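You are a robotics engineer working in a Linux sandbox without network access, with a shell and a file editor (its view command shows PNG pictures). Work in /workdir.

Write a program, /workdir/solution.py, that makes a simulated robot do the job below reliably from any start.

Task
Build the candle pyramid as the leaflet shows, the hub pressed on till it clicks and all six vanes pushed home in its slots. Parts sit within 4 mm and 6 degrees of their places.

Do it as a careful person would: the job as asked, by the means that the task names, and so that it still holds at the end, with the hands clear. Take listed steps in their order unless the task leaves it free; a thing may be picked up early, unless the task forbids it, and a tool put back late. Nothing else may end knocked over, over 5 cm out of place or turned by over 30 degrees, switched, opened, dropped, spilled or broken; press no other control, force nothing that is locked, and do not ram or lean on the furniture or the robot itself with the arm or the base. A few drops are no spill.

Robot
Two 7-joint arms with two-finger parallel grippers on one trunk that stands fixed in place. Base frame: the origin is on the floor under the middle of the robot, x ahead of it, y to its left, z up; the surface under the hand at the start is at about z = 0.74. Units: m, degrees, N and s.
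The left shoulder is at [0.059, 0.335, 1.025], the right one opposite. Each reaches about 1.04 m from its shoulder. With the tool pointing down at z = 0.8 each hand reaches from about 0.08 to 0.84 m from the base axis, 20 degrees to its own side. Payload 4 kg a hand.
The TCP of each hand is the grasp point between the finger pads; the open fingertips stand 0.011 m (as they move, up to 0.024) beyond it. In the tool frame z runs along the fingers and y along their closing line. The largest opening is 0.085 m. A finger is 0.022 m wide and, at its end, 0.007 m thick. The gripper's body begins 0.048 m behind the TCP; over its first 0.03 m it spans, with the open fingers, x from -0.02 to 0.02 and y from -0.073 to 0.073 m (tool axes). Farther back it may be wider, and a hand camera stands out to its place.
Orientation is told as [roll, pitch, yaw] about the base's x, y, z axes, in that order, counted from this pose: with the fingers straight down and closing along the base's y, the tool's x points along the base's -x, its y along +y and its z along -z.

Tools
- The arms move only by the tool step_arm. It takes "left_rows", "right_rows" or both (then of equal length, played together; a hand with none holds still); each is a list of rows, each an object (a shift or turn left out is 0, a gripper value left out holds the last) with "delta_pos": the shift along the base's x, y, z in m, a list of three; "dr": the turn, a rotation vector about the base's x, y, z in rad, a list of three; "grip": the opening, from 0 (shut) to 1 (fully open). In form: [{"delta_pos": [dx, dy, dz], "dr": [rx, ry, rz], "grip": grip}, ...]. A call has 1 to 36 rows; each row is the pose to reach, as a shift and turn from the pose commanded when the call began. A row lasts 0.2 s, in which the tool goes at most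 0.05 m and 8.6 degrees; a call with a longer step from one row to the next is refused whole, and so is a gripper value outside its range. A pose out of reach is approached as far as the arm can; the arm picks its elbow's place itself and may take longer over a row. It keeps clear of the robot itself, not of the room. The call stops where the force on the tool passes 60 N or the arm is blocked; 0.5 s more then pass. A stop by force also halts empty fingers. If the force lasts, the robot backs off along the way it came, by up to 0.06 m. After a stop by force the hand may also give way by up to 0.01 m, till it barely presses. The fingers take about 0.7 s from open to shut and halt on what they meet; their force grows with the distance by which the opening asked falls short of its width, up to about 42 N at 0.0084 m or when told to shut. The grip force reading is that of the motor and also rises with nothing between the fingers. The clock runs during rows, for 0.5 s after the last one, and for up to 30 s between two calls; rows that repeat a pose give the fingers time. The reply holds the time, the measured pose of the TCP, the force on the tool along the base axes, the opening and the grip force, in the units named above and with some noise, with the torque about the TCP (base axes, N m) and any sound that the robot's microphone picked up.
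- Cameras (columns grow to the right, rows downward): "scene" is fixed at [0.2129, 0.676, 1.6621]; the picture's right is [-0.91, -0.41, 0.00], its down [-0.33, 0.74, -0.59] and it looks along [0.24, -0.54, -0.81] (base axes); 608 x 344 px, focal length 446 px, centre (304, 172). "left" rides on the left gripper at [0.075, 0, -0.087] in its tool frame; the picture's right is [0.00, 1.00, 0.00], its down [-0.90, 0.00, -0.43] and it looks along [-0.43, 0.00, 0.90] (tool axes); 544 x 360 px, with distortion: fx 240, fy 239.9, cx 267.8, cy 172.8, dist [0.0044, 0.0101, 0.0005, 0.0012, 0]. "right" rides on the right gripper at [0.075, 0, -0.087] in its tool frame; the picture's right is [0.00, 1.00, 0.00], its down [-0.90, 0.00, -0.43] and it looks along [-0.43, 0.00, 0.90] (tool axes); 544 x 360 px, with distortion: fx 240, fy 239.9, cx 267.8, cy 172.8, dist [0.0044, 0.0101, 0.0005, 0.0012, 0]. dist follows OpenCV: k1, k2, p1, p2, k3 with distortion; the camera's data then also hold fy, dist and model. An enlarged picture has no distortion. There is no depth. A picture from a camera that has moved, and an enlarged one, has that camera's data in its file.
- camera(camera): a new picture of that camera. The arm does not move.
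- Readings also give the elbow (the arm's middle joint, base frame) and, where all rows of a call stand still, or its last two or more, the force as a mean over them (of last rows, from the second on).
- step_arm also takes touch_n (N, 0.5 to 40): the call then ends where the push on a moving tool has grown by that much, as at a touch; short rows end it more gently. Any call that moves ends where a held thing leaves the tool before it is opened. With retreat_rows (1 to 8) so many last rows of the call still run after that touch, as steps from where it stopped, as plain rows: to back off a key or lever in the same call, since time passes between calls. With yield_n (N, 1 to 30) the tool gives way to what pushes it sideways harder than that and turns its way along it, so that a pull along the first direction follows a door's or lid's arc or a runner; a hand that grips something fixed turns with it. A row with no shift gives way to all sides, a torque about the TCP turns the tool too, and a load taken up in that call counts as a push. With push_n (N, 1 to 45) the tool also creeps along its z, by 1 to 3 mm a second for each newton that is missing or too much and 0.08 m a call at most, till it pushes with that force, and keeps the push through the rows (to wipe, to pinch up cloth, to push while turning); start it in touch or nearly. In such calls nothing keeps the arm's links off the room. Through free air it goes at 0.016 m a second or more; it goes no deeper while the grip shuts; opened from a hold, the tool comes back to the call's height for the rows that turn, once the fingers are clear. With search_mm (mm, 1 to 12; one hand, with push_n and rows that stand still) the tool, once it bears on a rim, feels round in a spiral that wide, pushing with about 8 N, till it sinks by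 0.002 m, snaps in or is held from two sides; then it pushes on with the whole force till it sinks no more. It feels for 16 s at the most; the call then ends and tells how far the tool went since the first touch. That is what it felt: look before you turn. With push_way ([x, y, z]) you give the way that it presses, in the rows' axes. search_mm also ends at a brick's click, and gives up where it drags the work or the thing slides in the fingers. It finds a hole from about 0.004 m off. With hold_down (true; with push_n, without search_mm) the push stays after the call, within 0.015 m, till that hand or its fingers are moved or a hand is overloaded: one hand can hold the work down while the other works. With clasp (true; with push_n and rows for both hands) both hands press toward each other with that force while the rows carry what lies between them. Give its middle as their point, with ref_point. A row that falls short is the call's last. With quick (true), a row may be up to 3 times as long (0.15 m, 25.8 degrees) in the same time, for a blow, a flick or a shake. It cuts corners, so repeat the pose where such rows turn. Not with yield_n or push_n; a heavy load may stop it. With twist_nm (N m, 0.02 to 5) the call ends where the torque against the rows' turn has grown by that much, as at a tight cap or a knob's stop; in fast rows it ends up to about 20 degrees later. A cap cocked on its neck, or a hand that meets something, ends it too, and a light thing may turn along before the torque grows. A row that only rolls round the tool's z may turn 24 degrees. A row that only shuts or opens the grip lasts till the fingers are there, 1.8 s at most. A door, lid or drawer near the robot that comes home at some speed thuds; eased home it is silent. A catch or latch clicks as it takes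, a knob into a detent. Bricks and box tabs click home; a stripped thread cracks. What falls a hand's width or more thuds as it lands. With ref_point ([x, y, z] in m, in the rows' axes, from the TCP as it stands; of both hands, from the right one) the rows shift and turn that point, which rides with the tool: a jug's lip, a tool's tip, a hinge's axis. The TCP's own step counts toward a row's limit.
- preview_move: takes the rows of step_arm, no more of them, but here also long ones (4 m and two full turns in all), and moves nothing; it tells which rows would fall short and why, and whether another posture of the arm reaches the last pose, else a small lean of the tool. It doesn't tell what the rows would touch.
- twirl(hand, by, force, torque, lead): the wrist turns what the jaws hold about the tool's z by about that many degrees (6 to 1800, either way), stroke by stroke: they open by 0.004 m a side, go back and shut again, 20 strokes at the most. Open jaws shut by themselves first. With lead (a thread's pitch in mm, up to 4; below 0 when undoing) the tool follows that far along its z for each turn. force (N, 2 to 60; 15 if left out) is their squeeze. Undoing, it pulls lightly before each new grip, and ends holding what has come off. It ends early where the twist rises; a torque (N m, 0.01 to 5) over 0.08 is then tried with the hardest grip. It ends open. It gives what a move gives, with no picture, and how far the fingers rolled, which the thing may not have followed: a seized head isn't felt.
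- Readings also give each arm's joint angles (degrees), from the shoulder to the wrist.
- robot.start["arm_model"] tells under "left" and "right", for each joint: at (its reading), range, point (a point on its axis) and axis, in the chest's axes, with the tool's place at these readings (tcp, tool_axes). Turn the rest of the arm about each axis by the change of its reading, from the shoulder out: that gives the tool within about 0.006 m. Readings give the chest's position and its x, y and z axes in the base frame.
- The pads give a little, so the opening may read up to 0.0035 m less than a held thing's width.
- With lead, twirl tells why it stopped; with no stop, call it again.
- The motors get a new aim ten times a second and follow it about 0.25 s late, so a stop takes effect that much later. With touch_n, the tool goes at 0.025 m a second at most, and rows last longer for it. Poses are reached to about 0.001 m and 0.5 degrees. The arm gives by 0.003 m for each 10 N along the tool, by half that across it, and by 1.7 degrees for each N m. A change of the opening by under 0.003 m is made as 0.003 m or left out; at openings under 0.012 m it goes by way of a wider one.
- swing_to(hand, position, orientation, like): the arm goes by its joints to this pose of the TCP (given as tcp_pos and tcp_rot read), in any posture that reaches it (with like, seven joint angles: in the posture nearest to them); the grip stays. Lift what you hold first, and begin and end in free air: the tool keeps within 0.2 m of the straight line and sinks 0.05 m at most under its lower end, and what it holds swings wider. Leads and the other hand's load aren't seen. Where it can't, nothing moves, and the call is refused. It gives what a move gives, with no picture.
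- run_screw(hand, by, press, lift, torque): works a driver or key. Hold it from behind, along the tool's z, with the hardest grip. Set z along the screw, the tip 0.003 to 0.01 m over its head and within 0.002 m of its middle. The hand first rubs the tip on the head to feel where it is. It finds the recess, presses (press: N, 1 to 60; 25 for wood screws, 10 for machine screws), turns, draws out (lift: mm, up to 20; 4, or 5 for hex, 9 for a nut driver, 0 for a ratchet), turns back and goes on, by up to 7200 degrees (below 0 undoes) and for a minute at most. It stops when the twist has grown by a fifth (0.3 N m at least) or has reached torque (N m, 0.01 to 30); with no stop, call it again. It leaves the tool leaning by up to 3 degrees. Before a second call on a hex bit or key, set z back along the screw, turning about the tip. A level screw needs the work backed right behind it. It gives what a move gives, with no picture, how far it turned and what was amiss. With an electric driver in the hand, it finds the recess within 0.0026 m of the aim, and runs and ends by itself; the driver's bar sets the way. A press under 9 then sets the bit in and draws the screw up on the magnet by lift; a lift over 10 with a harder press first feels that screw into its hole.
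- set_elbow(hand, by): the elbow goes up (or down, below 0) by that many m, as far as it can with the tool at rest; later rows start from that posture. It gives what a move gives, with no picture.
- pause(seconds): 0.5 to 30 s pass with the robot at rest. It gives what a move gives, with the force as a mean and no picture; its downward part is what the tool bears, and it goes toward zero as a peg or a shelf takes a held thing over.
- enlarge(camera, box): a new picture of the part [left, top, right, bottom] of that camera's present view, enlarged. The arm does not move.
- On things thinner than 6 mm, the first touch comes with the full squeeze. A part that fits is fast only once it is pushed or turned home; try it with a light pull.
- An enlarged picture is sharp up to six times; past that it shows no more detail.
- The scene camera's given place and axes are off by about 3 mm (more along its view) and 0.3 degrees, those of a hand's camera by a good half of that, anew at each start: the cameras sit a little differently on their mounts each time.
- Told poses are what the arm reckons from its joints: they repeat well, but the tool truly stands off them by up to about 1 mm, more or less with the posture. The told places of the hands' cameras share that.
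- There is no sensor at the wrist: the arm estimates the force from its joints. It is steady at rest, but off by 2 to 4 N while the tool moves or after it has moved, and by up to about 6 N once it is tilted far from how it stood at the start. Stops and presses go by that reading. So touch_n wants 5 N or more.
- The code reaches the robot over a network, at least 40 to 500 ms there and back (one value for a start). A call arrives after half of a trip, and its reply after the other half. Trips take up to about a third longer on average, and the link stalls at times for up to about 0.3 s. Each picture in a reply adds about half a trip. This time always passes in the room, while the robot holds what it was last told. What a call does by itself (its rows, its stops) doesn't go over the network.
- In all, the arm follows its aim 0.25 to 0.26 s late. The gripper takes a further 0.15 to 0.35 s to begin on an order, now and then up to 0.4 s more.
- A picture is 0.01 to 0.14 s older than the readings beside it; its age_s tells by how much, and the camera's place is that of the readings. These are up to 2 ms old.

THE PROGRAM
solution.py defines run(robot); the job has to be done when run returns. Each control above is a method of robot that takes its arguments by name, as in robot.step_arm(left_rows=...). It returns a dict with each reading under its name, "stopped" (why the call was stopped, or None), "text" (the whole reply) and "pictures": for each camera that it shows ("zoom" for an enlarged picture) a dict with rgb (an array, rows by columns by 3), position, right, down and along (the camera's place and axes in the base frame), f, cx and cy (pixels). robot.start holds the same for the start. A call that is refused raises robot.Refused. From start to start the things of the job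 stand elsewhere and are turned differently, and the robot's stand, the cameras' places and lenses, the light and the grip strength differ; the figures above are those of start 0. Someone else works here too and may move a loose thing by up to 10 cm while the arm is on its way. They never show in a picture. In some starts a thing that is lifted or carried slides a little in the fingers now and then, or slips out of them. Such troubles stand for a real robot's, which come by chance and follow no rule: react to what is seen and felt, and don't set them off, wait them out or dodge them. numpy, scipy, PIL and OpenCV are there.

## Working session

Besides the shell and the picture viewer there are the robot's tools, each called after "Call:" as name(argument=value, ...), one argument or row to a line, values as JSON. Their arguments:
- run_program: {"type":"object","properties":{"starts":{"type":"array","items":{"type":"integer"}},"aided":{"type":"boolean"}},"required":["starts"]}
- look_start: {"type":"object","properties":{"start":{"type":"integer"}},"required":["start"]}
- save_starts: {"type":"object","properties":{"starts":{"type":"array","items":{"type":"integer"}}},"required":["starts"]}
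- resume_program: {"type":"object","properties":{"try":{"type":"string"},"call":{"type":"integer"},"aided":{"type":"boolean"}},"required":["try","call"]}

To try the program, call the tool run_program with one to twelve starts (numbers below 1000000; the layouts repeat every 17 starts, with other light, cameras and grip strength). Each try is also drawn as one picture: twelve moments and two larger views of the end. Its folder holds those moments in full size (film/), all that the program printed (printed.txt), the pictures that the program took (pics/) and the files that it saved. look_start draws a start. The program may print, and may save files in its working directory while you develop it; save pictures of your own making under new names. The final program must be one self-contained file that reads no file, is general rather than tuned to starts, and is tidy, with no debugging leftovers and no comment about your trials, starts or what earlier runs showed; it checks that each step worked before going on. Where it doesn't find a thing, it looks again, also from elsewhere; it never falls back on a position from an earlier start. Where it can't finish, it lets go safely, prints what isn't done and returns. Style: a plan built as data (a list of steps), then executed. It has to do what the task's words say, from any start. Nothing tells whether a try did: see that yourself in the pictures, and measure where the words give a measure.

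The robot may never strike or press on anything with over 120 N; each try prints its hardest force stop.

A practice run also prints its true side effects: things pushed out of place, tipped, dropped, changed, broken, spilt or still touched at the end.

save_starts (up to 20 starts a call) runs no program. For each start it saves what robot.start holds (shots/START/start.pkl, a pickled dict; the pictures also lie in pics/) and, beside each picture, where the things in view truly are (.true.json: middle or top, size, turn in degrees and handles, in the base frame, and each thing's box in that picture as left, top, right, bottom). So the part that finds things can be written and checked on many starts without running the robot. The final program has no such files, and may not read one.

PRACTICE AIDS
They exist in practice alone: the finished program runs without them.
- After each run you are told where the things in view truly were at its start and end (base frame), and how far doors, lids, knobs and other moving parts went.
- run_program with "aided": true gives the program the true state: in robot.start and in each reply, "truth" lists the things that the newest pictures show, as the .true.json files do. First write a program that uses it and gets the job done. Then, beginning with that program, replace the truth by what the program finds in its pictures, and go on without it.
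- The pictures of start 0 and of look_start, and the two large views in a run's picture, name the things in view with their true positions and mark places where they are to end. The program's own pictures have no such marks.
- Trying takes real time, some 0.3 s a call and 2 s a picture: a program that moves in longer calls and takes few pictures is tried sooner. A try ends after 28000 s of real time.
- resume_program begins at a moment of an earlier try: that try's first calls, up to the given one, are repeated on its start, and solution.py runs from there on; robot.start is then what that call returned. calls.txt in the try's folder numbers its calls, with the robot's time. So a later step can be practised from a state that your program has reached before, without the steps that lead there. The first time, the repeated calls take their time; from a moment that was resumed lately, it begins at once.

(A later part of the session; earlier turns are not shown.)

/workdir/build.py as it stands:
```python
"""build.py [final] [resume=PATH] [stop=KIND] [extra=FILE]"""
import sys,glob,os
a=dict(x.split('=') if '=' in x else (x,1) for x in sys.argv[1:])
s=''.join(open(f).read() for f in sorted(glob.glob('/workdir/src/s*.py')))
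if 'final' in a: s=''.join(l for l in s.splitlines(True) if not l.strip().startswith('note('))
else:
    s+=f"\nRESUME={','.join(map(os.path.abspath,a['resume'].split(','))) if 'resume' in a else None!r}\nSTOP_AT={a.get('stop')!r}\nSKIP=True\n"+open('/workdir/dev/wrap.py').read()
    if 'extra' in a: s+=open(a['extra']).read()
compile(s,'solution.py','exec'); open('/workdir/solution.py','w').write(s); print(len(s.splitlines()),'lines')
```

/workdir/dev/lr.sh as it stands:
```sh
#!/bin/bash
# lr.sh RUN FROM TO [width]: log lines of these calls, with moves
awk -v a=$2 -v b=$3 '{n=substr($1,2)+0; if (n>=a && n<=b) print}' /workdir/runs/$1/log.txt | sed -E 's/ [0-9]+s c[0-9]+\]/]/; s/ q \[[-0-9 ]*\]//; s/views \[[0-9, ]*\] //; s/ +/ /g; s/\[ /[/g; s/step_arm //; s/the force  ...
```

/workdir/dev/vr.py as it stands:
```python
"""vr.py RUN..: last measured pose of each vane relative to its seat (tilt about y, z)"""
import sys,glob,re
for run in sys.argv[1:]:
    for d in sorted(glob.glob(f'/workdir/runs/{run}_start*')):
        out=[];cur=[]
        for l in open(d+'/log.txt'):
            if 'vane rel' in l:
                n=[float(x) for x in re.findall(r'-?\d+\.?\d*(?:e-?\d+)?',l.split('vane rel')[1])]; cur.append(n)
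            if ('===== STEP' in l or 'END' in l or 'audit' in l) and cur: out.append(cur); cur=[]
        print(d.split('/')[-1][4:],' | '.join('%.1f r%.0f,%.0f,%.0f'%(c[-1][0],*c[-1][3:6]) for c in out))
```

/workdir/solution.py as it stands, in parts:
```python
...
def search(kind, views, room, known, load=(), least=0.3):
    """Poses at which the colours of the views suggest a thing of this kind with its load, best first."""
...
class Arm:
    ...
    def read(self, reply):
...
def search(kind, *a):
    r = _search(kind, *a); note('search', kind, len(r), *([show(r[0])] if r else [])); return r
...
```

Call:
run_program(
  starts=[76,77,78,79,80,81,82,83],
)

```text
start 76: the program ran to its end; ended at 1413 s after 946 calls; force stops 0; side effects: none; picture: runs/043_start76/film.png
truly, at the start (base frame, m): pyramid base middle [0.497, 0.001, 0.758], turned -88.0 degrees; pyramid turntable middle [0.659, 0.405, 0.844], turned 149.0 degrees; skep figure middle [0.695, 0.276, 0.753], turned 92.0 degrees; apple tree figure middle [0.6, 0.142, 0.752], turned 144.0 degrees; turned post middle [0.472, 0.387, 0.844], turned -80.0 degrees; beeswax candle middle [0.388, 0.373, 0.79], turned -80.0 degrees; turned post middle [0.483, 0.324, 0.844], turned -80.0 degrees; beeswax candle middle [0.399, 0.31, 0.79], turned -80.0 degrees; turned post middle [0.493, 0.261, 0.844], turned -80.0 degrees; beeswax candle middle [0.41, 0.247, 0.79], turned -80.0 degrees; turned post middle [0.504, 0.198, 0.844], turned -80.0 degrees; beeswax candle middle [0.42, 0.184, 0.79], turned -80.0 degrees; pyramid cross middle [0.581, -0.33, 0.77], turned -73.0 degrees; pyramid vane middle [0.458, -0.261, 0.771], turned -73.0 degrees; pyramid vane middle [0.494, -0.38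, 0.771], turned -73.0 degrees; pyramid vane middle [0.413, -0.274, 0.771], turned -73.0 degrees
truly, at the end (base frame, m): pyramid base middle [0.498, 0.001, 0.758], turned -88.0 degrees; pyramid turntable middle [0.499, 0.001, 0.862], turned -87.0 degrees; skep figure middle [0.498, 0.031, 0.805], turned 36.0 degrees; apple tree figure middle [0.5, -0.029, 0.815], turned -81.0 degrees; turned post middle [0.431, 0.0, 0.845], turned -43.0 degrees; beeswax candle middle [0.434, 0.062, 0.793], turned 32.0 degrees; turned post middle [0.497, 0.07, 0.845], turned -74.0 degrees; beeswax candle middle [0.438, -0.064, 0.793], turned 122.0 degrees; turned post middle [0.5, -0.067, 0.845], turned -73.0 degrees; beeswax candle middle [0.56, 0.066, 0.793], turned -13.0 degrees; turned post middle [0.567, 0.004, 0.845], turned -43.0 degrees; beeswax candle middle [0.563, -0.058, 0.793], turned -58.0 degrees; pyramid cross middle [0.499, 0.001, 0.926], turned -88.0 degrees; pyramid vane middle [0.555, 0.037, 0.961], turned 32.0 degrees; pyramid vane middle [0.558, -0.03, 0.961], turned -28.0 degrees; pyramid vane middle [0.497, 0.068, 0.961], turned 92.0 degrees

start 77: the program ran to its end; ended at 1775 s after 978 calls; force stops 0; side effects: none; picture: runs/043_start77/film.png
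truly, at the start (base frame, m): pyramid base middle [0.493, 0.055, 0.758], turned -89.0 degrees; pyramid turntable middle [0.667, 0.446, 0.844], turned -128.0 degrees; skep figure middle [0.4, 0.529, 0.753], turned 174.0 degrees; apple tree figure middle [0.313, 0.034, 0.773], turned 179.0 degrees; turned post middle [0.472, 0.46, 0.844], turned -91.0 degrees; beeswax candle middle [0.387, 0.461, 0.79], turned -91.0 degrees; turned post middle [0.471, 0.396, 0.844], turned -91.0 degrees; beeswax candle middle [0.386, 0.397, 0.79], turned -91.0 degrees; turned post middle [0.471, 0.332, 0.844], turned -91.0 degrees; beeswax candle middle [0.386, 0.333, 0.79], turned -91.0 degrees; turned post middle [0.47, 0.268, 0.844], turned -91.0 degrees; beeswax candle middle [0.385, 0.269, 0.79], turned -91.0 degrees; pyramid cross middle [0.539, -0.278, 0.77], turned -95.0 degrees; pyramid vane middle [0.451, -0.167, 0.771], turned -95.0 degrees; pyramid vane middle [0.439, -0.292, 0.771], turned -95.0 degrees; pyramid vane middle [0.404, -0.163, 0.771], turned -95.0 degrees
truly, at the end (base frame, m): pyramid base middle [0.496, 0.056, 0.758], turned -89.0 degrees; pyramid turntable middle [0.496, 0.056, 0.862], turned 179.0 degrees; skep figure middle [0.466, 0.056, 0.805], turned 102.0 degrees; apple tree figure middle [0.527, 0.055, 0.815], turned 163.0 degrees; turned post middle [0.564, 0.058, 0.845], turned -133.0 degrees; beeswax candle middle [0.557, 0.12, 0.793], turned -41.0 degrees; turned post middle [0.498, -0.012, 0.845], turned -148.0 degrees; beeswax candle middle [0.435, -0.009, 0.793], turned 122.0 degrees; turned post middle [0.428, 0.055, 0.845], turned -43.0 degrees; beeswax candle middle [0.432, 0.117, 0.793], turned 19.0 degrees; turned post middle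 [0.495, 0.124, 0.845], turned -115.0 degrees; beeswax candle middle [0.56, -0.005, 0.793], turned -87.0 degrees; pyramid cross middle [0.497, 0.056, 0.926], turned -89.0 degrees; pyramid vane middle [0.461, 0.112, 0.961], turned 122.0 degrees; pyramid vane middle [0.43, 0.053, 0.961], turned -178.0 degrees; pyramid vane middle [0.532, 0.0, 0.961], turned -58.0 degrees

start 78: the program ran to its end; ended at 1558 s after 992 calls; force stops 0; side effects: none; picture: runs/043_start78/film.png
truly, at the start (base frame, m): pyramid base middle [0.427, -0.039, 0.758], turned -90.0 degrees; pyramid turntable middle [0.604, 0.412, 0.838], turned 118.0 degrees; skep figure middle [0.591, 0.093, 0.753], turned -163.0 degrees; apple tree figure middle [0.532, 0.229, 0.767], turned 13.0 degrees; turned post middle [0.432, 0.385, 0.844], turned -110.0 degrees; beeswax candle middle [0.352, 0.414, 0.79], turned -110.0 degrees; turned post middle [0.41, 0.325, 0.844], turned -110.0 degrees; beeswax candle middle [0.33, 0.353, 0.79], turned -110.0 degrees; turned post middle [0.388, 0.264, 0.844], turned -110.0 degrees; beeswax candle middle [0.308, 0.293, 0.79], turned -110.0 degrees; turned post middle [0.367, 0.204, 0.844], turned -110.0 degrees; beeswax candle middle [0.287, 0.233, 0.79], turned -110.0 degrees; pyramid cross middle [0.544, -0.398, 0.77], turned -94.0 degrees; pyramid vane middle [0.453, -0.29, 0.771], turned -94.0 degrees; pyramid vane middle [0.445, -0.415, 0.771], turned -94.0 degrees; pyramid vane middle [0.406, -0.287, 0.771], turned -94.0 degrees
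truly, at the end (base frame, m): pyramid base middle [0.428, -0.038, 0.758], turned -90.0 degrees; pyramid turntable middle [0.428, -0.037, 0.862], turned 91.0 degrees; skep figure middle [0.428, -0.067, 0.805], turned -111.0 degrees; apple tree figure middle [0.427, -0.007, 0.815], turned -33.0 degrees; turned post middle [0.428, 0.031, 0.845], turned -151.0 degrees; beeswax candle middle [0.491, 0.026, 0.793], turned -61.0 degrees; turned post middle [0.428, -0.105, 0.845], turned -106.0 degrees; beeswax candle middle [0.365, 0.025, 0.793], turned 29.0 degrees; turned post middle [0.36, -0.038, 0.845], turned -60.0 degrees; beeswax candle middle [0.365, -0.1, 0.793], turned 119.0 degrees; turned post middle [0.496, -0.038, 0.845], turned -121.0 degrees; beeswax candle middle [0.492, -0.1, 0.793], turned -61.0 degrees; pyramid cross middle [0.428, -0.037, 0.925], turned -90.0 degrees; pyramid vane middle [0.486, -0.004, 0.961], turned 30.0 degrees; pyramid vane middle [0.486, -0.07, 0.961], turned -30.0 degrees; pyramid vane middle [0.37, -0.071, 0.961], turned -150.0 degrees

start 79: the program ran to its end; ended at 1740 s after 967 calls; force stops 0; side effects: none; picture: runs/043_start79/film.png
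truly, at the start (base frame, m): pyramid base middle [0.538, -0.015, 0.758], turned -97.0 degrees; pyramid turntable middle [0.656, 0.431, 0.859], turned -107.0 degrees; skep figure middle [0.302, 0.394, 0.753], turned -119.0 degrees; apple tree figure middle [0.576, 0.105, 0.752], turned -92.0 degrees; turned post middle [0.493, 0.421, 0.844], turned -98.0 degrees; beeswax candle middle [0.409, 0.433, 0.79], turned -98.0 degrees; turned post middle [0.484, 0.357, 0.844], turned -98.0 degrees; beeswax candle middle [0.4, 0.37, 0.79], turned -98.0 degrees; turned post middle [0.474, 0.294, 0.844], turned -98.0 degrees; beeswax candle middle [0.39, 0.306, 0.79], turned -98.0 degrees; turned post middle [0.465, 0.231, 0.844], turned -98.0 degrees; beeswax candle middle [0.381, 0.243, 0.79], turned -98.0 degrees; pyramid cross middle [0.5, -0.335, 0.77], turned -91.0 degrees; pyramid vane middle [0.405, -0.231, 0.771], turned -91.0 degrees; pyramid vane middle [0.402, -0.356, 0.771], turned -91.0 degrees; pyramid vane middle [0.358, -0.23, 0.771], turned -91.0 degrees
truly, at the end (base frame, m): pyramid base middle [0.54, -0.015, 0.758], turned -97.0 degrees; pyramid turntable middle [0.541, -0.015, 0.862], turned -5.0 degrees; skep figure middle [0.571, -0.018, 0.805], turned 149.0 degrees; apple tree figure middle [0.511, -0.012, 0.815], turned 119.0 degrees; turned post middle [0.608, -0.023, 0.845], turned -66.0 degrees; beeswax candle middle [0.61, 0.04, 0.793], turned -52.0 degrees; turned post middle [0.549, 0.052, 0.845], turned -37.0 degrees; beeswax candle middle [0.485, 0.055, 0.793], turned 9.0 degrees; turned post middle [0.473, -0.007, 0.845], turned -52.0 degrees; beeswax candle middle [0.471, -0.071, 0.793], turned 98.0 degrees; turned post middle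 [0.533, -0.082, 0.845], turned -141.0 degrees; beeswax candle middle [0.596, -0.085, 0.793], turned -97.0 degrees; pyramid cross middle [0.541, -0.015, 0.926], turned -96.0 degrees; pyramid vane middle [0.608, -0.023, 0.961], turned -6.0 degrees; pyramid vane middle [0.568, -0.076, 0.961], turned -66.0 degrees; pyramid vane middle [0.475, -0.008, 0.961], turned 174.0 degrees

start 80: the program ran to its end; ended at 1465 s after 935 calls; force stops 0; side effects: none; picture: runs/043_start80/film.png
truly, at the start (base frame, m): pyramid base middle [0.52, 0.037, 0.758], turned -97.0 degrees; pyramid turntable middle [0.612, 0.336, 0.859], turned 18.0 degrees; skep figure middle [0.322, 0.498, 0.762], turned -177.0 degrees; apple tree figure middle [0.437, 0.471, 0.773], turned -127.0 degrees; turned post middle [0.46, 0.419, 0.844], turned -86.0 degrees; beeswax candle middle [0.375, 0.413, 0.79], turned -86.0 degrees; turned post middle [0.465, 0.355, 0.844], turned -86.0 degrees; beeswax candle middle [0.38, 0.349, 0.79], turned -86.0 degrees; turned post middle [0.47, 0.291, 0.844], turned -86.0 degrees; beeswax candle middle [0.385, 0.285, 0.79], turned -86.0 degrees; turned post middle [0.475, 0.228, 0.844], turned -86.0 degrees; beeswax candle middle [0.39, 0.221, 0.79], turned -86.0 degrees; pyramid cross middle [0.515, -0.34, 0.77], turned -110.0 degrees; pyramid vane middle [0.458, -0.211, 0.771], turned -110.0 degrees; pyramid vane middle [0.415, -0.329, 0.771], turned -110.0 degrees; pyramid vane middle [0.413, -0.195, 0.771], turned -110.0 degrees
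truly, at the end (base frame, m): pyramid base middle [0.522, 0.037, 0.758], turned -97.0 degrees; pyramid turntable middle [0.522, 0.037, 0.862], turned -5.0 degrees; skep figure middle [0.492, 0.04, 0.805], turned 130.0 degrees; apple tree figure middle [0.552, 0.034, 0.815], turned -153.0 degrees; turned post middle [0.514, -0.03, 0.845], turned -142.0 degrees; beeswax candle middle [0.467, 0.108, 0.793], turned 8.0 degrees; turned post middle [0.455, 0.046, 0.845], turned -68.0 degrees; beeswax candle middle [0.452, -0.018, 0.793], turned 113.0 degrees; turned post middle [0.531, 0.105, 0.845], turned -112.0 degrees; beeswax candle middle [0.577, -0.033, 0.793], turned -82.0 degrees; turned post middle [0.59, 0.029, 0.845], turned -37.0 degrees; beeswax candle middle [0.593, 0.092, 0.793], turned -23.0 degrees; pyramid cross middle [0.522, 0.037, 0.925], turned -97.0 degrees; pyramid vane middle [0.496, 0.098, 0.961], turned 113.0 degrees; pyramid vane middle [0.562, 0.09, 0.961], turned 53.0 degrees; pyramid vane middle [0.588, 0.029, 0.961], turned -7.0 degrees

start 81: the program ran to its end; ended at 1364 s after 872 calls; force stops 0; side effects: none; picture: runs/043_start81/film.png
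truly, at the start (base frame, m): pyramid base middle [0.417, -0.049, 0.758], turned 8.0 degrees; pyramid turntable middle [0.505, 0.381, 0.844], turned 126.0 degrees; skep figure middle [0.45, 0.228, 0.777], turned -35.0 degrees; apple tree figure middle [0.364, 0.4, 0.773], turned 89.0 degrees; turned post middle [0.405, 0.336, 0.844], turned -90.0 degrees; beeswax candle middle [0.32, 0.336, 0.79], turned -90.0 degrees; turned post middle [0.405, 0.272, 0.844], turned -90.0 degrees; beeswax candle middle [0.32, 0.272, 0.79], turned -90.0 degrees; turned post middle [0.405, 0.208, 0.844], turned -90.0 degrees; beeswax candle middle [0.32, 0.208, 0.79], turned -90.0 degrees; turned post middle [0.405, 0.144, 0.844], turned -90.0 degrees; beeswax candle middle [0.32, 0.144, 0.79], turned -90.0 degrees; pyramid cross middle [0.462, -0.437, 0.77], turned -112.0 degrees; pyramid vane middle [0.41, -0.306, 0.771], turned -112.0 degrees; pyramid vane middle [0.363, -0.422, 0.771], turned -112.0 degrees; pyramid vane middle [0.366, -0.289, 0.771], turned -112.0 degrees
truly, at the end (base frame, m): pyramid base middle [0.418, -0.049, 0.758], turned 8.0 degrees; pyramid turntable middle [0.418, -0.049, 0.862], turned 8.0 degrees; skep figure middle [0.388, -0.053, 0.805], turned -127.0 degrees; apple tree figure middle [0.448, -0.045, 0.815], turned 22.0 degrees; turned post middle [0.351, -0.058, 0.845], turned -51.0 degrees; beeswax candle middle [0.346, 0.004, 0.793], turned 68.0 degrees; turned post middle [0.408, 0.019, 0.845], turned -52.0 degrees; beeswax candle middle [0.365, -0.12, 0.793], turned 143.0 degrees; turned post middle [0.428, -0.116, 0.845], turned -141.0 degrees; beeswax candle middle [0.471, 0.022, 0.793], turned -6.0 degrees; turned post middle [0.485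, -0.039, 0.845], turned -52.0 degrees; beeswax candle middle [0.489, -0.102, 0.793], turned -37.0 degrees; pyramid cross middle [0.418, -0.049, 0.925], turned -82.0 degrees; pyramid vane middle [0.377, 0.004, 0.961], turned 128.0 degrees; pyramid vane middle [0.352, -0.058, 0.961], turned -172.0 degrees; pyramid vane middle [0.484, -0.039, 0.961], turned 8.0 degrees

start 82: the program ran to its end; ended at 1730 s after 936 calls; force stops 0; side effects: none; picture: runs/043_start82/film.png
truly, at the start (base frame, m): pyramid base middle [0.52, -0.029, 0.758], turned 4.0 degrees; pyramid turntable middle [0.592, 0.404, 0.844], turned 26.0 degrees; skep figure middle [0.514, 0.275, 0.778], turned -92.0 degrees; apple tree figure middle [0.248, 0.232, 0.773], turned -14.0 degrees; turned post middle [0.414, 0.405, 0.844], turned -92.0 degrees; beeswax candle middle [0.33, 0.408, 0.79], turned -92.0 degrees; turned post middle [0.412, 0.341, 0.844], turned -92.0 degrees; beeswax candle middle [0.327, 0.344, 0.79], turned -92.0 degrees; turned post middle [0.409, 0.277, 0.844], turned -92.0 degrees; beeswax candle middle [0.325, 0.28, 0.79], turned -92.0 degrees; turned post middle [0.407, 0.213, 0.844], turned -92.0 degrees; beeswax candle middle [0.322, 0.216, 0.79], turned -92.0 degrees; pyramid cross middle [0.488, -0.358, 0.77], turned -87.0 degrees; pyramid vane middle [0.384, -0.262, 0.771], turned -87.0 degrees; pyramid vane middle [0.391, -0.387, 0.771], turned -87.0 degrees; pyramid vane middle [0.337, -0.265, 0.771], turned -87.0 degrees
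truly, at the end (base frame, m): pyramid base middle [0.522, -0.029, 0.758], turned 4.0 degrees; pyramid turntable middle [0.522, -0.029, 0.862], turned -175.0 degrees; skep figure middle [0.492, -0.032, 0.805], turned -141.0 degrees; apple tree figure middle [0.552, -0.026, 0.815], turned 36.0 degrees; turned post middle [0.527, -0.097, 0.845], turned -145.0 degrees; beeswax candle middle [0.58, 0.038, 0.793], turned -41.0 degrees; turned post middle [0.454, -0.034, 0.845], turned -41.0 degrees; beeswax candle middle [0.455, 0.029, 0.793], turned 19.0 degrees; turned post middle [0.518, 0.038, 0.845], turned -116.0 degrees; beeswax candle middle [0.463, -0.096, 0.793], turned -116.0 degrees; turned post middle [0.59, -0.025, 0.845], turned -27.0 degrees; beeswax candle middle [0.589, -0.088, 0.793], turned -88.0 degrees; pyramid cross middle [0.522, -0.03, 0.926], turned -86.0 degrees; pyramid vane middle [0.552, 0.031, 0.961], turned 63.0 degrees; pyramid vane middle [0.589, -0.025, 0.961], turned 3.0 degrees; pyramid vane middle [0.493, -0.089, 0.961], turned -117.0 degrees

start 83: the program ran to its end; ended at 1367 s after 853 calls; force stops 0; side effects: none; picture: runs/043_start83/film.png
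truly, at the start (base frame, m): pyramid base middle [0.544, 0.031, 0.758], turned -87.0 degrees; pyramid turntable middle [0.683, 0.423, 0.844], turned -91.0 degrees; skep figure middle [0.357, 0.044, 0.762], turned -148.0 degrees; apple tree figure middle [0.36, 0.105, 0.773], turned -12.0 degrees; turned post middle [0.495, 0.45, 0.844], turned -103.0 degrees; beeswax candle middle [0.413, 0.47, 0.79], turned -103.0 degrees; turned post middle [0.481, 0.388, 0.844], turned -103.0 degrees; beeswax candle middle [0.398, 0.407, 0.79], turned -103.0 degrees; turned post middle [0.466, 0.326, 0.844], turned -103.0 degrees; beeswax candle middle [0.383, 0.345, 0.79], turned -103.0 degrees; turned post middle [0.451, 0.263, 0.844], turned -103.0 degrees; beeswax candle middle [0.368, 0.283, 0.79], turned -103.0 degrees; pyramid cross middle [0.559, -0.301, 0.77], turned -81.0 degrees; pyramid vane middle [0.446, -0.216, 0.771], turned -81.0 degrees; pyramid vane middle [0.466, -0.339, 0.771], turned -81.0 degrees; pyramid vane middle [0.4, -0.223, 0.771], turned -81.0 degrees
truly, at the end (base frame, m): pyramid base middle [0.546, 0.031, 0.758], turned -87.0 degrees; pyramid turntable middle [0.546, 0.031, 0.862], turned 5.0 degrees; skep figure middle [0.576, 0.034, 0.805], turned -78.0 degrees; apple tree figure middle [0.516, 0.028, 0.815], turned 144.0 degrees; turned post middle [0.614, 0.035, 0.845], turned -102.0 degrees; beeswax candle middle [0.606, 0.098, 0.793], turned -57.0 degrees; turned post middle [0.55, -0.037, 0.845], turned -162.0 degrees; beeswax candle middle [0.487, -0.036, 0.793], turned 109.0 degrees; turned post middle [0.542, 0.099, 0.845], turned -132.0 degrees; beeswax candle middle [0.48, 0.09, 0.793], turned 4.0 degrees; turned post middle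 [0.479, 0.027, 0.845], turned -56.0 degrees; beeswax candle middle [0.613, -0.028, 0.793], turned -102.0 degrees; pyramid cross middle [0.547, 0.031, 0.926], turned -87.0 degrees; pyramid vane middle [0.613, 0.036, 0.961], turned 4.0 degrees; pyramid vane middle [0.584, -0.024, 0.961], turned -56.0 degrees; pyramid vane middle [0.48, 0.026, 0.961], turned -176.0 degrees
```

```bash
cd /workdir; python3 dev/sm.py 043 2>&1 | cut -c1-200; python3 dev/vr.py 043; python3 dev/ih.py 043 | tail -9; cat runs/043_start*/printed.txt | head
```

```text
043_start76 [946 1413s c110] vanes -0.2/37 0.1/43 -0.2/43 0.2/34 0.1/33 -0.4/34 | turn 0.8,-0.7,0° tree 0.5,-0.1,0° skep 0.3,0.4,0° post 0.6,-1.4,0° cros 0.5,-2.0,0° cand 0.5,2.0,1° hub 0.8,1.3,0°
   [125 267s] skep: the skep has to be grasped anew | in hand_over < carry_out < work < run < run < <module> < _run_c
043_start77 [978 1775s c108] vanes -0.1/38 -0.0/34 -0.0/32 -0.2/31 -0.0/36 -0.1/35 | turn 0.8,-0.6,0° tree 0.5,0.3,1° skep 0.4,0.6,0° post 0.5,-1.1,0° cros 0.7,-1.7,0° cand 0.6,0.7,0° hub 0.2,0.3,0°
   [298 663s] touch candle [-0.13  0.36 12.23]
   [670 1265s] vane: there is no free way for the vane | in go_to_seat < bring < slot_in < carry_out < work < run < run 
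   [694 1317s] vane: there is no free way for the vane | in go_to_seat < bring < slot_in < carry_out < work < run < run 
043_start78 [992 1558s c150] vanes -0.2/29 0.2/30 -0.1/33 -0.1/31 0.3/33 -0.2/33 | turn 0.4,-0.6,0° tree 0.2,0.5,1° skep 0.5,0.5,0° post 0.7,-0.8,0° cros 0.1,-1.7,0° cand 0.6,1.2,1° hub 0.3,0.1,0°
   [353 736s] hub: the fingers missed the hub | in grasp < _logged_grasp < pick_up < <genexpr> < fetch < carry_
043_start79 [967 1740s c110] vanes -0.2/37 0.3/34 -0.4/36 -0.4/35 -0.4/33 -0.3/30 | turn 0.2,0.1,0° tree 0.5,0.4,0° skep 0.5,0.4,0° post 0.6,1.1,0° cros 0.2,-1.4,0° cand 0.9,1.4,1° hub 0.4,0.1,0°
   [85 207s] tree: the tree has to be grasped anew | in drag < fetch < carry_out < work < run < run < <module> < _ru
   [142 347s] skep: the skep has to be grasped anew | in hand_over < carry_out < work < run < run < <module> < _run_c
043_start80 [935 1465s c186] vanes -0.0/36 -0.1/31 -0.1/30 -0.1/30 -0.1/28 -0.0/26 | turn 1.1,-0.1,0° tree 0.6,0.2,0° skep 0.8,0.6,0° post 0.6,-0.6,0° cros 0.6,-1.8,0° cand 0.5,0.6,1° hub 0.3,0.1,0°
043_start81 [872 1364s c134] vanes -0.1/33 0.1/34 0.2/33 0.3/37 0.1/34 -0.0/28 | turn 0.4,-0.3,0° tree 0.5,0.2,0° skep 0.7,0.2,0° post 0.5,-1.4,0° cros 0.4,-1.4,0° cand 0.4,1.5,1° hub 0.3,-0.4,0°
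   [749 1182s] vane: no grasp of the vane is free | in fetch < carry_out < work < run < run < <module> < _run_code 
043_start82 [936 1730s c111] vanes -0.2/38 -0.1/33 -0.2/37 -0.0/39 0.3/37 -0.0/35 | turn 0.5,-0.2,0° tree 0.4,0.6,0° skep 0.7,0.6,0° post 0.6,-1.7,0° cros 0.3,-1.7,0° cand 0.8,1.7,1° hub 0.3,-0.3,0°
043_start83 [853 1367s c106] vanes -0.0/35 -0.0/31 -0.0/37 -0.0/33 0.2/34 -0.1/35 | turn 0.7,-0.8,0° tree 0.6,0.4,1° skep 0.7,0.9,0° post 0.7,-1.6,0° cros 0.5,-1.6,0° cand 0.4,0.9,1° hub 0.5,0.2,0°
   [518 908s] vane: there is no free way for the vane | in go_to_seat < bring < slot_in < carry_out < work < run < run 
start76 -0.2 r0,-1,1 | 0.1 r-0,-0,0 | -0.2 r0,-0,0 | 0.2 r1,-0,0 | 0.1 r1,-0,0 | -0.4 r1,0,-0
start77 -0.1 r0,0,-0 | -0.0 r1,-0,0 | -0.0 r1,-0,0 | -0.2 r1,-0,0 | -0.0 r0,-0,0 | -0.1 r1,-0,0
start78 -0.2 r1,-0,0 | 0.2 r1,-0,0 | -0.1 r1,-0,0 | -0.1 r1,-1,1 | 0.3 r0,0,-0 | -0.2 r0,0,-0
start79 -0.2 r-0,0,-0 | 0.3 r0,1,-1 | -0.4 r0,0,-0 | -0.4 r-0,-0,0 | -0.4 r-0,-0,0 | -0.3 r0,-1,1
start80 -0.0 r1,0,-0 | -0.1 r1,-0,0 | -0.1 r1,-0,0 | -0.1 r1,0,-0 | -0.1 r1,-0,0 | -0.0 r1,-0,0
start81 -0.1 r0,0,-0 | 0.1 r1,0,-0 | 0.2 r0,-0,0 | 0.3 r0,-0,0 | 0.1 r0,-0,0 | -0.0 r1,-1,1
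start82 -0.2 r1,-0,0 | -0.1 r-1,-0,0 | -0.2 r0,0,-0 | -0.0 r1,0,-0 | 0.3 r-0,0,-0 | -0.0 r1,0,-0
start83 -0.0 r1,-0,0 | -0.0 r1,-0,0 | -0.0 r1,-0,0 | -0.0 r1,-0,0 | 0.2 r-0,-1,1 | -0.1 r0,-0,0
pre-release tree [0.59, 0.63, 0.66, 0.71, 0.72, 0.73, 0.74, 0.75] 8
pre-release skep [0.62, 0.65, 0.73, 0.73, 0.75, 0.8, 0.82, 0.88] 8
touch turntable 8 [-0.32 -0.17 -0.07  0.1   0.34  0.61]
touch tree 8 [0.26 0.43 0.44 0.47 0.52 0.68]
touch skep 8 [0.56 0.63 0.67 0.8  0.81 0.83]
touch post 33 [0.86 1.22 1.4  2.47 3.33 3.82]
touch cross 8 [-1.81 -1.67 -1.66 -1.62 -1.54 -1.09]
touch candle 33 [ 1.18  1.37  1.39  2.74  2.81 12.23]
touch hub 8 [0.7  0.92 1.24 1.35 1.65 1.66]
```

```bash
cd /workdir && dev/lr.sh 043_start78 345 372 150 | head -34; echo; dev/lr.sh 043_start77 652 716 130 | grep -v "press" | grep "right\|TROUBLE\|GRASP\|hub q\|STEP" | head -50
```

```text
[345] score hub 1.49
[345] search hub 16 [580.76 -271.09 759.16] tilt 10.3@168 yaw -99.9
[345] identify hub q 0.70 n 545 moved [0.06 0.57 -3.4 ] [-4.26 10.37 66.43] -> [576.61 -269.75 755.37] tilt 0.4@98 yaw -33.2
[345] GRASP right hub [576.61 -269.75 755.37] tilt 0.4@98 yaw -33.2 lean 0 vs axis 0 cost 0.0 room 18
[346] . right 1 0.4235294117647059 [0.581 -0.2629 0.8906] [0.0 -24.7 -119.9] F [-1.5 0.8 -0.6] w 0.0365 
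[347] . right 16 [0.5766 -0.2685 0.8741] [0.3 0.1 146.6] F [0.2 -0.1 0.9] w 0.0365 
[348] fit hub q 0.82 n 450 moved [0.73 0.35 -0.09] [0.48 0.1 0.42] -> [577.3 -269.2 755.28] tilt 0.1@-62 yaw -32.8
[349] . right 3 [0.5774 -0.2695 0.8459] [-0.1 -0.1 147.2] F [0.3 2.2 0.1] w 0.0365 
[350] . right 4 {'touch_n': 10} [0.5772 -0.2688 0.8034] [-0.1 -0.1 147.2] F [1.0 1.5 0.5] w 0.0365 
[351] . right 1 0.0 [0.5771 -0.2688 0.8034] [-0.1 -0.1 147.2] F [1.0 1.2 0.4] w 0.0 
[352] . right 1 0.11764705882352941 [0.5772 -0.2689 0.8035] [-0.1 -0.1 147.2] F [0.8 1.2 0.3] w 0.0101 
[353] . right 6 [0.5773 -0.2688 0.874] [-0.1 -0.1 147.2] F [-0.7 1.0 1.0] w 0.0101 
[353] TROUBLE the fingers missed the hub | in grasp < _logged_grasp < pick_up < <genexpr> < fetch < carry_
[353] RECOVER hub
[354] . left 1 0.40588235294117647 [0.454 0.4718 1.1765] [0.1 0.1 120.0] F [-0.8 -0.6 1.1] w 0.0343 
[355] . right 1 0.2364705882352941 [0.5773 -0.2688 0.8739] [-0.1 -0.1 147.2] F [-0.7 1.2 1.1] w 0.0199 
[356] . right 13 [0.4538 -0.4719 1.1761] [0.2 0.0 -119.9] F [0.1 0.6 -0.9] w 0.0199 
[356] ===== STEP hub
[357] . right 20 [0.4518 -0.0791 1.0415] [-0.2 -24.9 120.0] F [0.4 2.0 0.2] w 0.0199 
[359] . right 21 [0.4101 -0.0378 1.0418] [8.8 2.3 -106.4] F [0.2 1.3 -0.1] w 0.0199 
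[360] . right 13 [0.387 -0.0144 1.0412] [0.1 -24.9 -30.0] F [-0.7 1.6 1.0] w 0.0199 
[361] fit_turned turntable q 0.52 n 527 moved [0.45 -0.25 0.19] [0.13 -0.08 -1.56] -> [428.6 -37.93 757.69] tilt 0.2@-122 yaw -1.9
[361] fit cross q 0.49 n 941 moved [0.57 -0.03 -0.07] [0.02 -0.22 0.11] -> [428.24 -38.4 920.07] tilt 0.1@-108 yaw -89.8
[362] . right 10 [0.5678 -0.2641 0.9044] [0.1 -24.9 -30.1] F [-1.4 0.8 -0.2] w 0.0199 
[364] . right 21 [0.574 -0.2472 0.9022] [1.9 8.2 -177.8] F [-0.8 1.6 1.3] w 0.0199 
[365] . right 14 [0.5775 -0.2367 0.9015] [0.1 -5.0 89.7] F [-0.9 0.1 0.1] w 0.0199 
[366] score hub 1.71
[366] search hub 16 [495.23 -291.48 756.41] tilt 2.2@-70 yaw -162.4
[366] identify hub q 0.61 n 304 moved [2.15 2.66 -0.98] [-1.84 -1.35 15.49] -> [497.83 -289.63 755.42] tilt 0.4@-156 yaw -146.9
[366] GRASP right hub [497.83 -289.63 755.42] tilt 0.4@-156 yaw -146.9 lean 0 vs axis 0 cost 0.0 room 18
[367] . right 1 0.4235294117647059 [0.5774 -0.2367 0.9015] [0.1 -5.0 89.8] F [-0.9 0.2 0.5] w 0.036 
[368] . right 6 [0.4963 -0.2901 0.8737] [-0.4 -0.3 123.3] F [-0.7 2.1 0.4] w 0.036 
[369] fit hub q 0.78 n 411 moved [0.34 0.16 -0.21] [0.09 0.45 -1.39] -> [497.98 -289.43 755.2 ] tilt 0.3@-63 yaw -148.3
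[370] . right 3 [0.4985 -0.29 0.8453] [0.1 0.0 121.4] F [-0.2 0.6 0.8] w 0.036 

[666] fit hub q 0.81 n 378 moved [2.13 -0.36 0.34] [0.14 0.45 0.94] -> [497.5 56.16 947.13] tilt 0.4@-13 yaw -33.1
[667] . right 21 [0.3765 -0.0557 1.0047] [-48.3 19.2 -173.6] F [4.2 -0.5 0.0] w 0.0032 
[668] . right 6 [0.383 -0.0167 0.9728] [-48.8 19.0 -173.7] F [1.9 -0.6 0.6] w 0.0032 
[670] fit hub q 0.82 n 274 moved [0.42 -0.15 -0.05] [0.02 0.35 -0.31] -> [497.77 56.02 947.09] tilt 0.8@-9 yaw -33.4
[670] TROUBLE there is no free way for the vane | in go_to_seat < bring < slot_in < carry_out < work < run < run 
[675] . right 1 0.0 [0.3831 -0.0167 0.9726] [-48.8 19.0 -173.7] F [2.4 -0.3 0.5] w 0.0032 
[679] . right 14 [0.4542 -0.472 1.1762] [-0.1 -0.4 -120.2] F [0.9 0.4 -0.3] w 0.0032 
[680] . swing_to right 0 {'hand': 'right'} [0.4535 -0.4723 1.1767] [0.0 0.1 -119.9] F [0.2 0.4 0.5] w 0.0032 
[680] ===== STEP vane
[691] fit hub q 0.80 n 374 moved [1.62 -0.47 0.18] [0.24 0.38 0.88] -> [497.04 56.14 947.18] tilt 0.4@-24 yaw -33.9
[692] . right 15 [0.3801 -0.0226 0.9788] [-51.9 24.5 177.9] F [2.4 -0.7 -1.1] w 0.0027 
[694] fit hub q 0.78 n 302 moved [0.39 0.47 0.04] [-0.17 0.24 0.14] -> [497.33 56.54 947.22] tilt 0.6@-0 yaw -33.8
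[694] TROUBLE there is no free way for the vane | in go_to_seat < bring < slot_in < carry_out < work < run < run 
[698] . right 1 0.0 [0.3809 -0.0225 0.9789] [-51.9 24.5 178.0] F [2.4 -0.6 -1.1] w 0.0027 
[702] . right 15 [0.4542 -0.4727 1.1759] [-0.2 -0.1 -120.4] F [1.2 -0.6 0.0] w 0.0027 
[702] ===== STEP vane
[716] fit hub q 0.86 n 375 moved [1.34 -0.13 -0.05] [-0.11 0.3 1.1 ] -> [496.89 56.55 947.02] tilt 0.3@15 yaw 27.3
```

```bash
cd /workdir && dev/lr.sh 043_start77 645 730 150 | grep "find_in_hand\|TROUBLE\|GRASP\|TRY\|STEP"; echo; dev/lr.sh 043_start83 490 560 150 | grep "find_in_hand\|TROUBLE\|GRASP\|TRY\|STEP"; echo;  dev/lr.sh 043_start81 742 775 150 | grep -v "^\[[0-9]*\] \. " | head -20; cd dev; python3 ov.py 043_start77 670 694 >/dev/null
```

```text
[670] find_in_hand[86] vane q 0.68 n 183 moved [-4.59 8.54 -9.48] [-3.1 5.31 6.33] -> [444.32 46.69 944.24] tilt 45.0@117 yaw -146.7
[670] TROUBLE there is no free way for the vane | in go_to_seat < bring < slot_in < carry_out < work < run < run 
[680] ===== STEP vane
[694] find_in_hand[1] vane q 0.73 n 183 moved [-1.01 2.27 -2.17] [-0.86 1.39 2.06] -> [449.34 37.65 956.02] tilt 44.8@116 yaw -151.9
[694] TROUBLE there is no free way for the vane | in go_to_seat < bring < slot_in < carry_out < work < run < run 
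[702] ===== STEP vane
[719] find_in_hand[1] vane q 0.62 n 242 moved [0.69 1.14 0.72] [-0.15 0.18 -0.04] -> [496.03 7.26 959.98] tilt 44.9@177 yaw -92.8
[725] find_in_hand[1] vane q 0.58 n 219 moved [0.27 0.08 0.3 ] [0.42 -0.42 0.07] -> [494.56 23.24 959.4 ] tilt 45.0@177 yaw -93.2
[725] TRY 0.16556116136375987 [20.07 -0.23 -0.18]

[494] ===== STEP vane
[496] GRASP right vane [412.1 -294.82 762.54] tilt 90.0@-171 yaw -80.8 lean 18 vs axis 90 cost 1.0 room 18
[518] TROUBLE there is no free way for the vane | in go_to_seat < bring < slot_in < carry_out < work < run < run 
[528] ===== STEP vane
[542] find_in_hand[1] vane q 0.69 n 226 moved [1.68 0.73 -0.12] [-0.23 0.15 0.81] -> [500.3 19.62 959.22] tilt 45.0@105 yaw -164.2
[547] find_in_hand[1] vane q 0.70 n 214 moved [0.03 -0.1 -0.16] [-0.53 -0.03 -0.01] -> [515.33 23.95 960.81] tilt 45.2@105 yaw -165.0
[547] TRY 0.3290695109008338 [20.31 0.43 0.89]

[742] press 14.4 mm 34.2 N side 3.9 hub [1. 1.6 0. ] down 21
[743] eased [-1.9 -1.2 -1.4] [1.2 1.4 15. ] [-0.1 0.3 0.1]
[746] fit hub q 0.78 n 247 moved [0.45 0.71 0.18] [-0.05 0.01 0.89] -> [418.64 -48.23 946.43] tilt 0.1@72 yaw -35.7
[746] fit vane q 0.77 n 275 moved [-0.29 0.18 0.06] [-0.38 -0.42 -0.43] -> [417.46 -61. 958.5 ] tilt 45.4@173 yaw -96.1
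[746] fit vane q 0.77 n 275 moved [0.28 5.88 0.03] [-0.39 -0.41 -0.42] -> [417.43 -61.27 958.47] tilt 45.4@173 yaw -96.1
[746] fit vane q 0.39 n 291 moved [0.81 0.44 1.55] [-1.27 0.1 0.39] -> [416.61 -72.62 959.13] tilt 45.0@173 yaw -95.3
[746] fit vane q 0.37 n 280 moved [1.33 1.58 1.98] [-1.78 0.05 0.95] -> [416.02 -77.42 959.1 ] tilt 45.1@173 yaw -94.7
[746] vane rel [0.13 -0.06 -0.33] [0.44 -0.24 0.24] 0.77 yaw -36.1
[749] ===== STEP vane
[749] TROUBLE no grasp of the vane is free | in fetch < carry_out < work < run < run < <module> < _run_code 
[749] RECOVER vane
[754] ===== STEP vane
[758] score vane 0.97
[758] search vane 14 [342.94 -225.86 765.87] tilt 98.2@-23 yaw -111.7
[758] identify vane q 0.60 n 311 moved [-0.1 1.92 -4.77] [62.82 157.07 -31.62] -> [342.95 -223.85 761.78] tilt 89.6@158 yaw -111.8
[758] GRASP right vane [342.95 -223.85 761.78] tilt 89.6@158 yaw -111.8 lean 4 vs axis 90 cost 3.8 room 18
[761] fit vane q 0.91 n 117 moved [-0.01 -0.14 -0.05] [0.94 0.14 -0.34] -> [343.22 -223.96 762.47] tilt 89.1@158 yaw -112.1
[768] gauge_rotor[60] vane q 0.88 n 81 moved [-107.17 78.7 0.3 ] [1.09 0.33 179.52] -> [407.77 -40.48 958.63] tilt 45.5@53 yaw 143.4
```

View /workdir/pics/m.png

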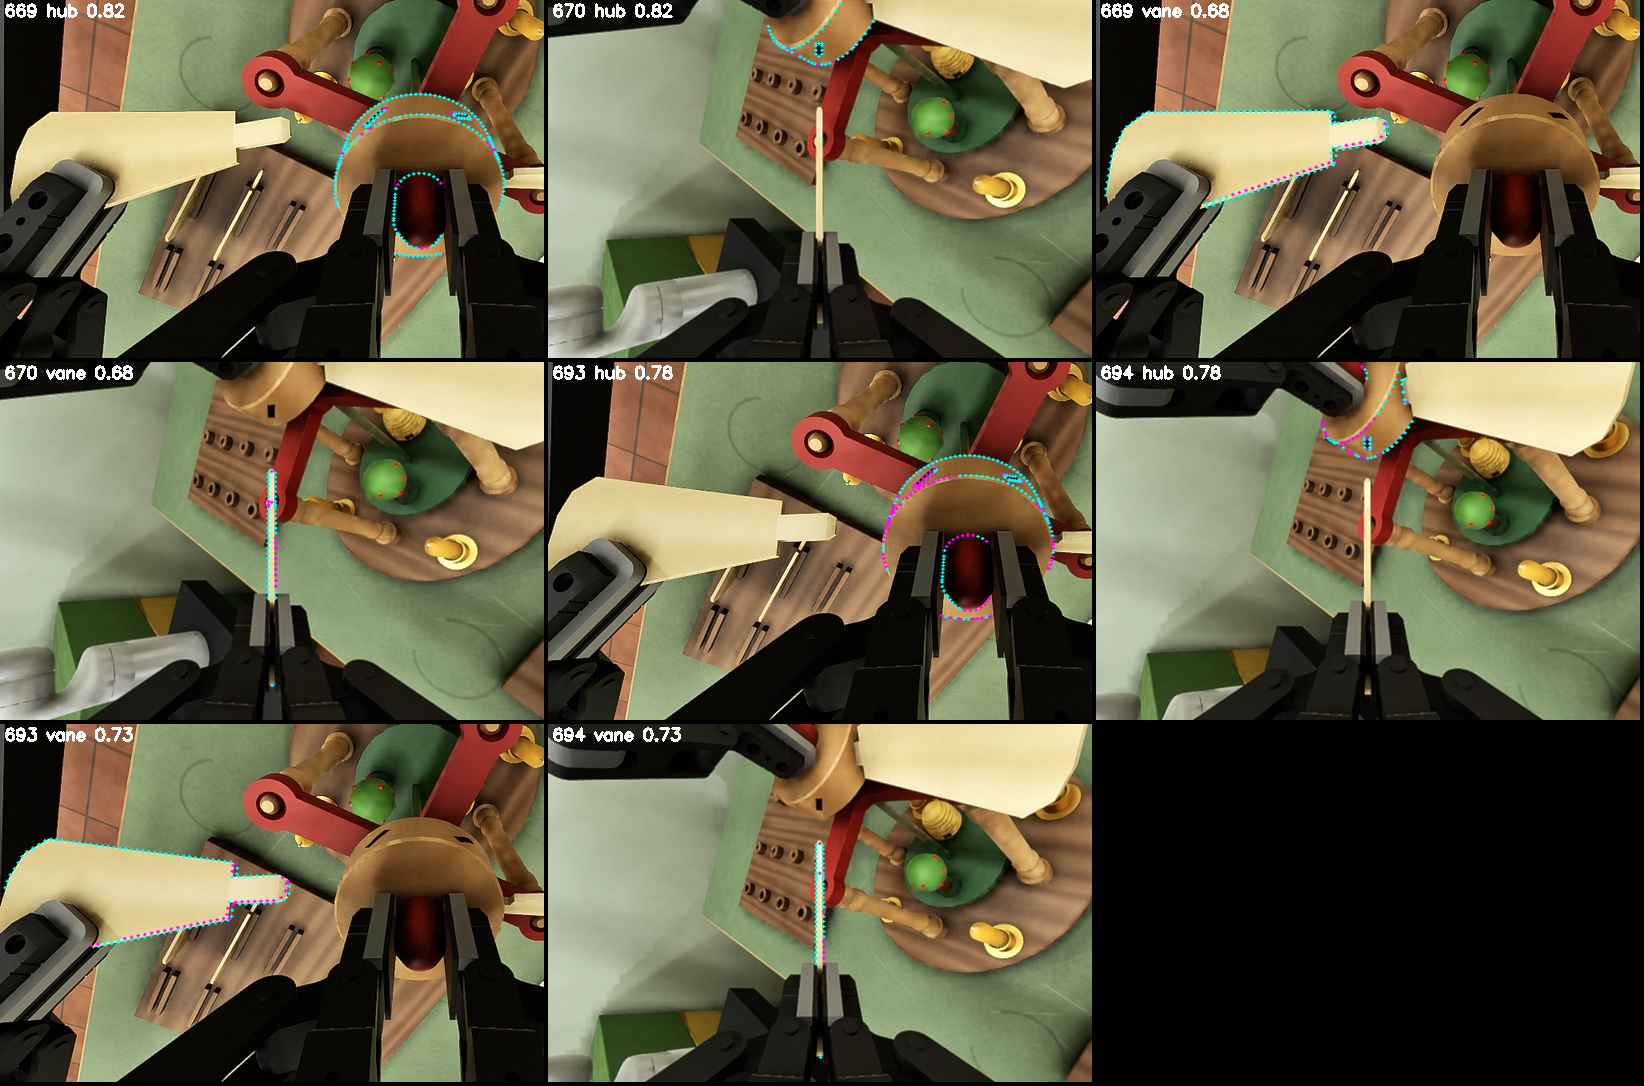

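```bash
cd /workdir && python3 build.py final && python3 - <<'EOF'
import ast,re,collections
s=open('solution.py').read(); t=ast.parse(s)
names=collections.Counter(re.findall(r'[A-Za-z_]\w*',s))
defs=[n.name for n in ast.walk(t) if isinstance(n,(ast.FunctionDef,ast.ClassDef))]
for n in t.body:
    if isinstance(n,ast.Assign):
        defs+=[x.id for tg in n.targets for x in ast.walk(tg) if isinstance(x,ast.Name)]
    if isinstance(n,(ast.Import,ast.ImportFrom)): defs+=[(a.asname or a.name) for a in n.names]
print('unused',[d for d in defs if names[d]<2 and not d.startswith('__')])
for f in [n for n in ast.walk(t) if isinstance(n,ast.FunctionDef)]:
    st={x.id for x in ast.walk(f) if isinstance(x,ast.Name) and isinstance(x.ctx,ast.Store)}|{a.arg for a in f.args.args}
    ld={x.id for x in ast.walk(f) if isinstance(x,ast.Name) and isinstance(x.ctx,ast.Load)}
    u=st-ld-{'_','self'}
    if u: print('unused local',f.name,u)
attrs={x.attr for x in ast.walk(t) if isinstance(x,ast.Attribute) and isinstance(x.ctx,ast.Store)}-{x.attr for x in ast.walk(t) if isinstance(x,ast.Attribute) and isinstance(x.ctx,ast.Load)}
print('unused attrs',attrs)
print('max line',max(map(len,s.splitlines())),'lines',len(s.splitlines()))
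print([l.strip()[:100] for l in s.splitlines() if re.search(r'note\(|open\(|pickle|truth|trial|debug|TODO|start \d|\brun \d|print\(',l)])
EOF
sed -n 1,24p solution.py; grep -n "^ *#" solution.py | grep -v "# ----" | cut -c1-170
```

```text
2475 lines
unused ['blend']
unused attrs set()
max line 143 lines 2475
['print(f"Given up: {trouble}.")', 'print("Not done:", ", ".join([f"{count} x {kind}" for kind, count in left.items()] + builder.flaws))']
"""Builds the candle pyramid in the order of its leaflet.

Every part has a shape model. Parts are found by colour in the pictures of the hand cameras and
measured by fitting the edges of their models to enlarged pictures. Grasps and arm paths are chosen
against a collision model of all that was seen, and every step is checked by feel and by sight.
Lengths are in metres and angles in degrees, but the shape tables are in millimetres.
"""
import collections
import contextlib
import itertools

import cv2
import numpy as np
from scipy.spatial.distance import cdist
from scipy.spatial.transform import Rotation

MM = 0.001
TABLE = 0.74
TABLE_SIZE = np.array([0.7, 1.35])
TRAY_TOP = TABLE + 0.015
UP = np.array([0.0, 0.0, 1.0])

cv2.setNumThreads(1)

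373:# The leaflet is told by its white margin and the table round it.
380:# What each tray keeps, and where.
388:# The tilts about y at which a loose part comes to rest.
392:# Round parts whose sockets or slots show how they are turned, and after how many degrees these repeat.
648:# Mean and spread of hue (from yellow toward red), chroma and log brightness, once the table is a standard green.
794:    # Each guess puts a point of the pattern on the ray of a pixel that has its colour.
814:    # Each of the best guesses then climbs by itself.
880:# How far each joint may go in a route; beyond that the shoulder winds itself up, or the elbow locks.
1136:# Places of the left camera for a look over the whole table (x, y, z, yaw, lean); the right one mirrors them.
1138:# Yaw and lean of the looks at the base from which the cameras' errors on their mounts are found.
1514:# Poses of the shut fingers with their side at a vane's end, the surest first.
1517:# Holds on the knob of the hub once it is on. Leaning, a hand reaches farther.
1521:# Grasps that only serve to lift a part that lies awkwardly, for the other hand or for a better place.
1544:# The turns that leave the grasped place of a part as it was.
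1556:# The leaflet's steps: the part, what takes it, its seats there, how deep it goes in, the pushes that send it home,
1557:# and how far in front of the seat it is sighted.
1814:# Shut fingers that stand no wider than this hold nothing.
1816:# The push down on the hub that keeps the base from sliding off under it while a vane is pushed in.
1818:# A vane that firm pushes move no farther counts as home if it is measured this near to it.
1820:# How far to the side of a slot's measured middle the tang is tried, one after the other.
```

```bash
cd /workdir && grep -n -B2 -A8 "def blend" src/*.py | cut -c1-150; grep -rn "blend(" dev/*.py | head -3; cat build.py; sed -n 1,60p src/s6_cell.py | cut -c1-170
```

```text
src/s1_geometry.py-92-
src/s1_geometry.py-93-
src/s1_geometry.py:94:def blend(a, b, share):
src/s1_geometry.py-95-    by, rotation = between(a, b)
src/s1_geometry.py-96-    return moved(a, by * share, rotation * share)
src/s1_geometry.py-97-
src/s1_geometry.py-98-
src/s1_geometry.py-99-def aligned(pose, axis):
src/s1_geometry.py-100-    """The pose turned the shortest way so that its z lies along the axis."""
src/s1_geometry.py-101-    normal = np.cross(pose[:3, 2], axis)
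src/s1_geometry.py-102-    return moved(pose, 0.0, unit(normal) * np.radians(angle(pose[:3, 2], axis)))
dev/fake.py:28:            fine=[x for p,q in zip([a.pose]+P,P) for x in (blend(p,q,.5),q)]
dev/fake.py:40:def blend(p,q,t): by,ro=between(p,q); return moved(p,by*t,ro*t)
"""build.py [final] [resume=PATH] [stop=KIND] [extra=FILE]"""
import sys,glob,os
a=dict(x.split('=') if '=' in x else (x,1) for x in sys.argv[1:])
s=''.join(open(f).read() for f in sorted(glob.glob('/workdir/src/s*.py')))
if 'final' in a: s=''.join(l for l in s.splitlines(True) if not l.strip().startswith('note('))
else:
    s+=f"\nRESUME={','.join(map(os.path.abspath,a['resume'].split(','))) if 'resume' in a else None!r}\nSTOP_AT={a.get('stop')!r}\nSKIP=True\n"+open('/workdir/dev/wrap.py').read()
    if 'extra' in a: s+=open(a['extra']).read()
compile(s,'solution.py','exec'); open('/workdir/solution.py','w').write(s); print(len(s.splitlines()),'lines')


# ---------------------------------------------------------------- moving and looking

# Places of the left camera for a look over the whole table (x, y, z, yaw, lean); the right one mirrors them.
SURVEY = [(0.48, 0.52, 1.22, 90, 25), (0.48, 0.2, 1.22, 90, 25), (0.54, 0.25, 1.2, 30, 5), (0.33, 0.22, 1.22, 0, 5)]
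# Yaw and lean of the looks at the base from which the cameras' errors on their mounts are found.
CALIBRATION = [(0, 0), (90, 35), (120, 0), (240, 0)]
FURNITURE = ("leaflet", "post tray", "vane tray", "base")
SEEN, WELL_SEEN = 0.3, 0.5


def leaning(yaw, lean):
    """The tool's orientation at that yaw, with the fingers leant toward the camera's side."""
    return turn("z", yaw) @ FINGERS_DOWN @ turn("y", lean)


def backed(pose, distance):
    """The tool drawn back along its fingers."""
    return pose @ shift(0, 0, -distance)


def overhead(arm, x, y, z, yaw, lean):
    """The tool's pose for a place of the left camera, or for its mirror image."""
    pose = leaning(arm.sign * yaw, lean)
    return moved(pose, [x, arm.sign * y, z] - (pose @ arm.mount)[:3, 3])


class Cell:
    """The two arms, and the things on the table as far as they have been seen."""

    def __init__(self, robot):
        self.robot = robot
        self.arms = [Arm(robot.start, side) for side in ("left", "right")]
        self.things, self.decoys, self.room, self.heard = [], [], None, ""
        self.rng, self.overviews, self.failures, self.surveyed = np.random.default_rng(1), 0, 0, False

    def call(self, name, **arguments):
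        try:
            reply = getattr(self.robot, name)(**arguments)
        except self.robot.Refused as refusal:
            raise Trouble(f"{name} was refused: {refusal}") from None
        for arm in self.arms:
            if arm.side + "_tcp_pos" in reply:
                arm.read(reply)
        self.heard += str(reply.get("heard", ""))
        return reply

    def other(self, arm):
        return self.arms[arm is self.arms[0]]

    def first(self, kind):
        for thing in self.things:
            if thing.kind == kind:
                return thing
        raise Trouble(f"the {kind} is missing")

    def without(self, *things):
        return [thing for thing in self.things if thing not in things]
```

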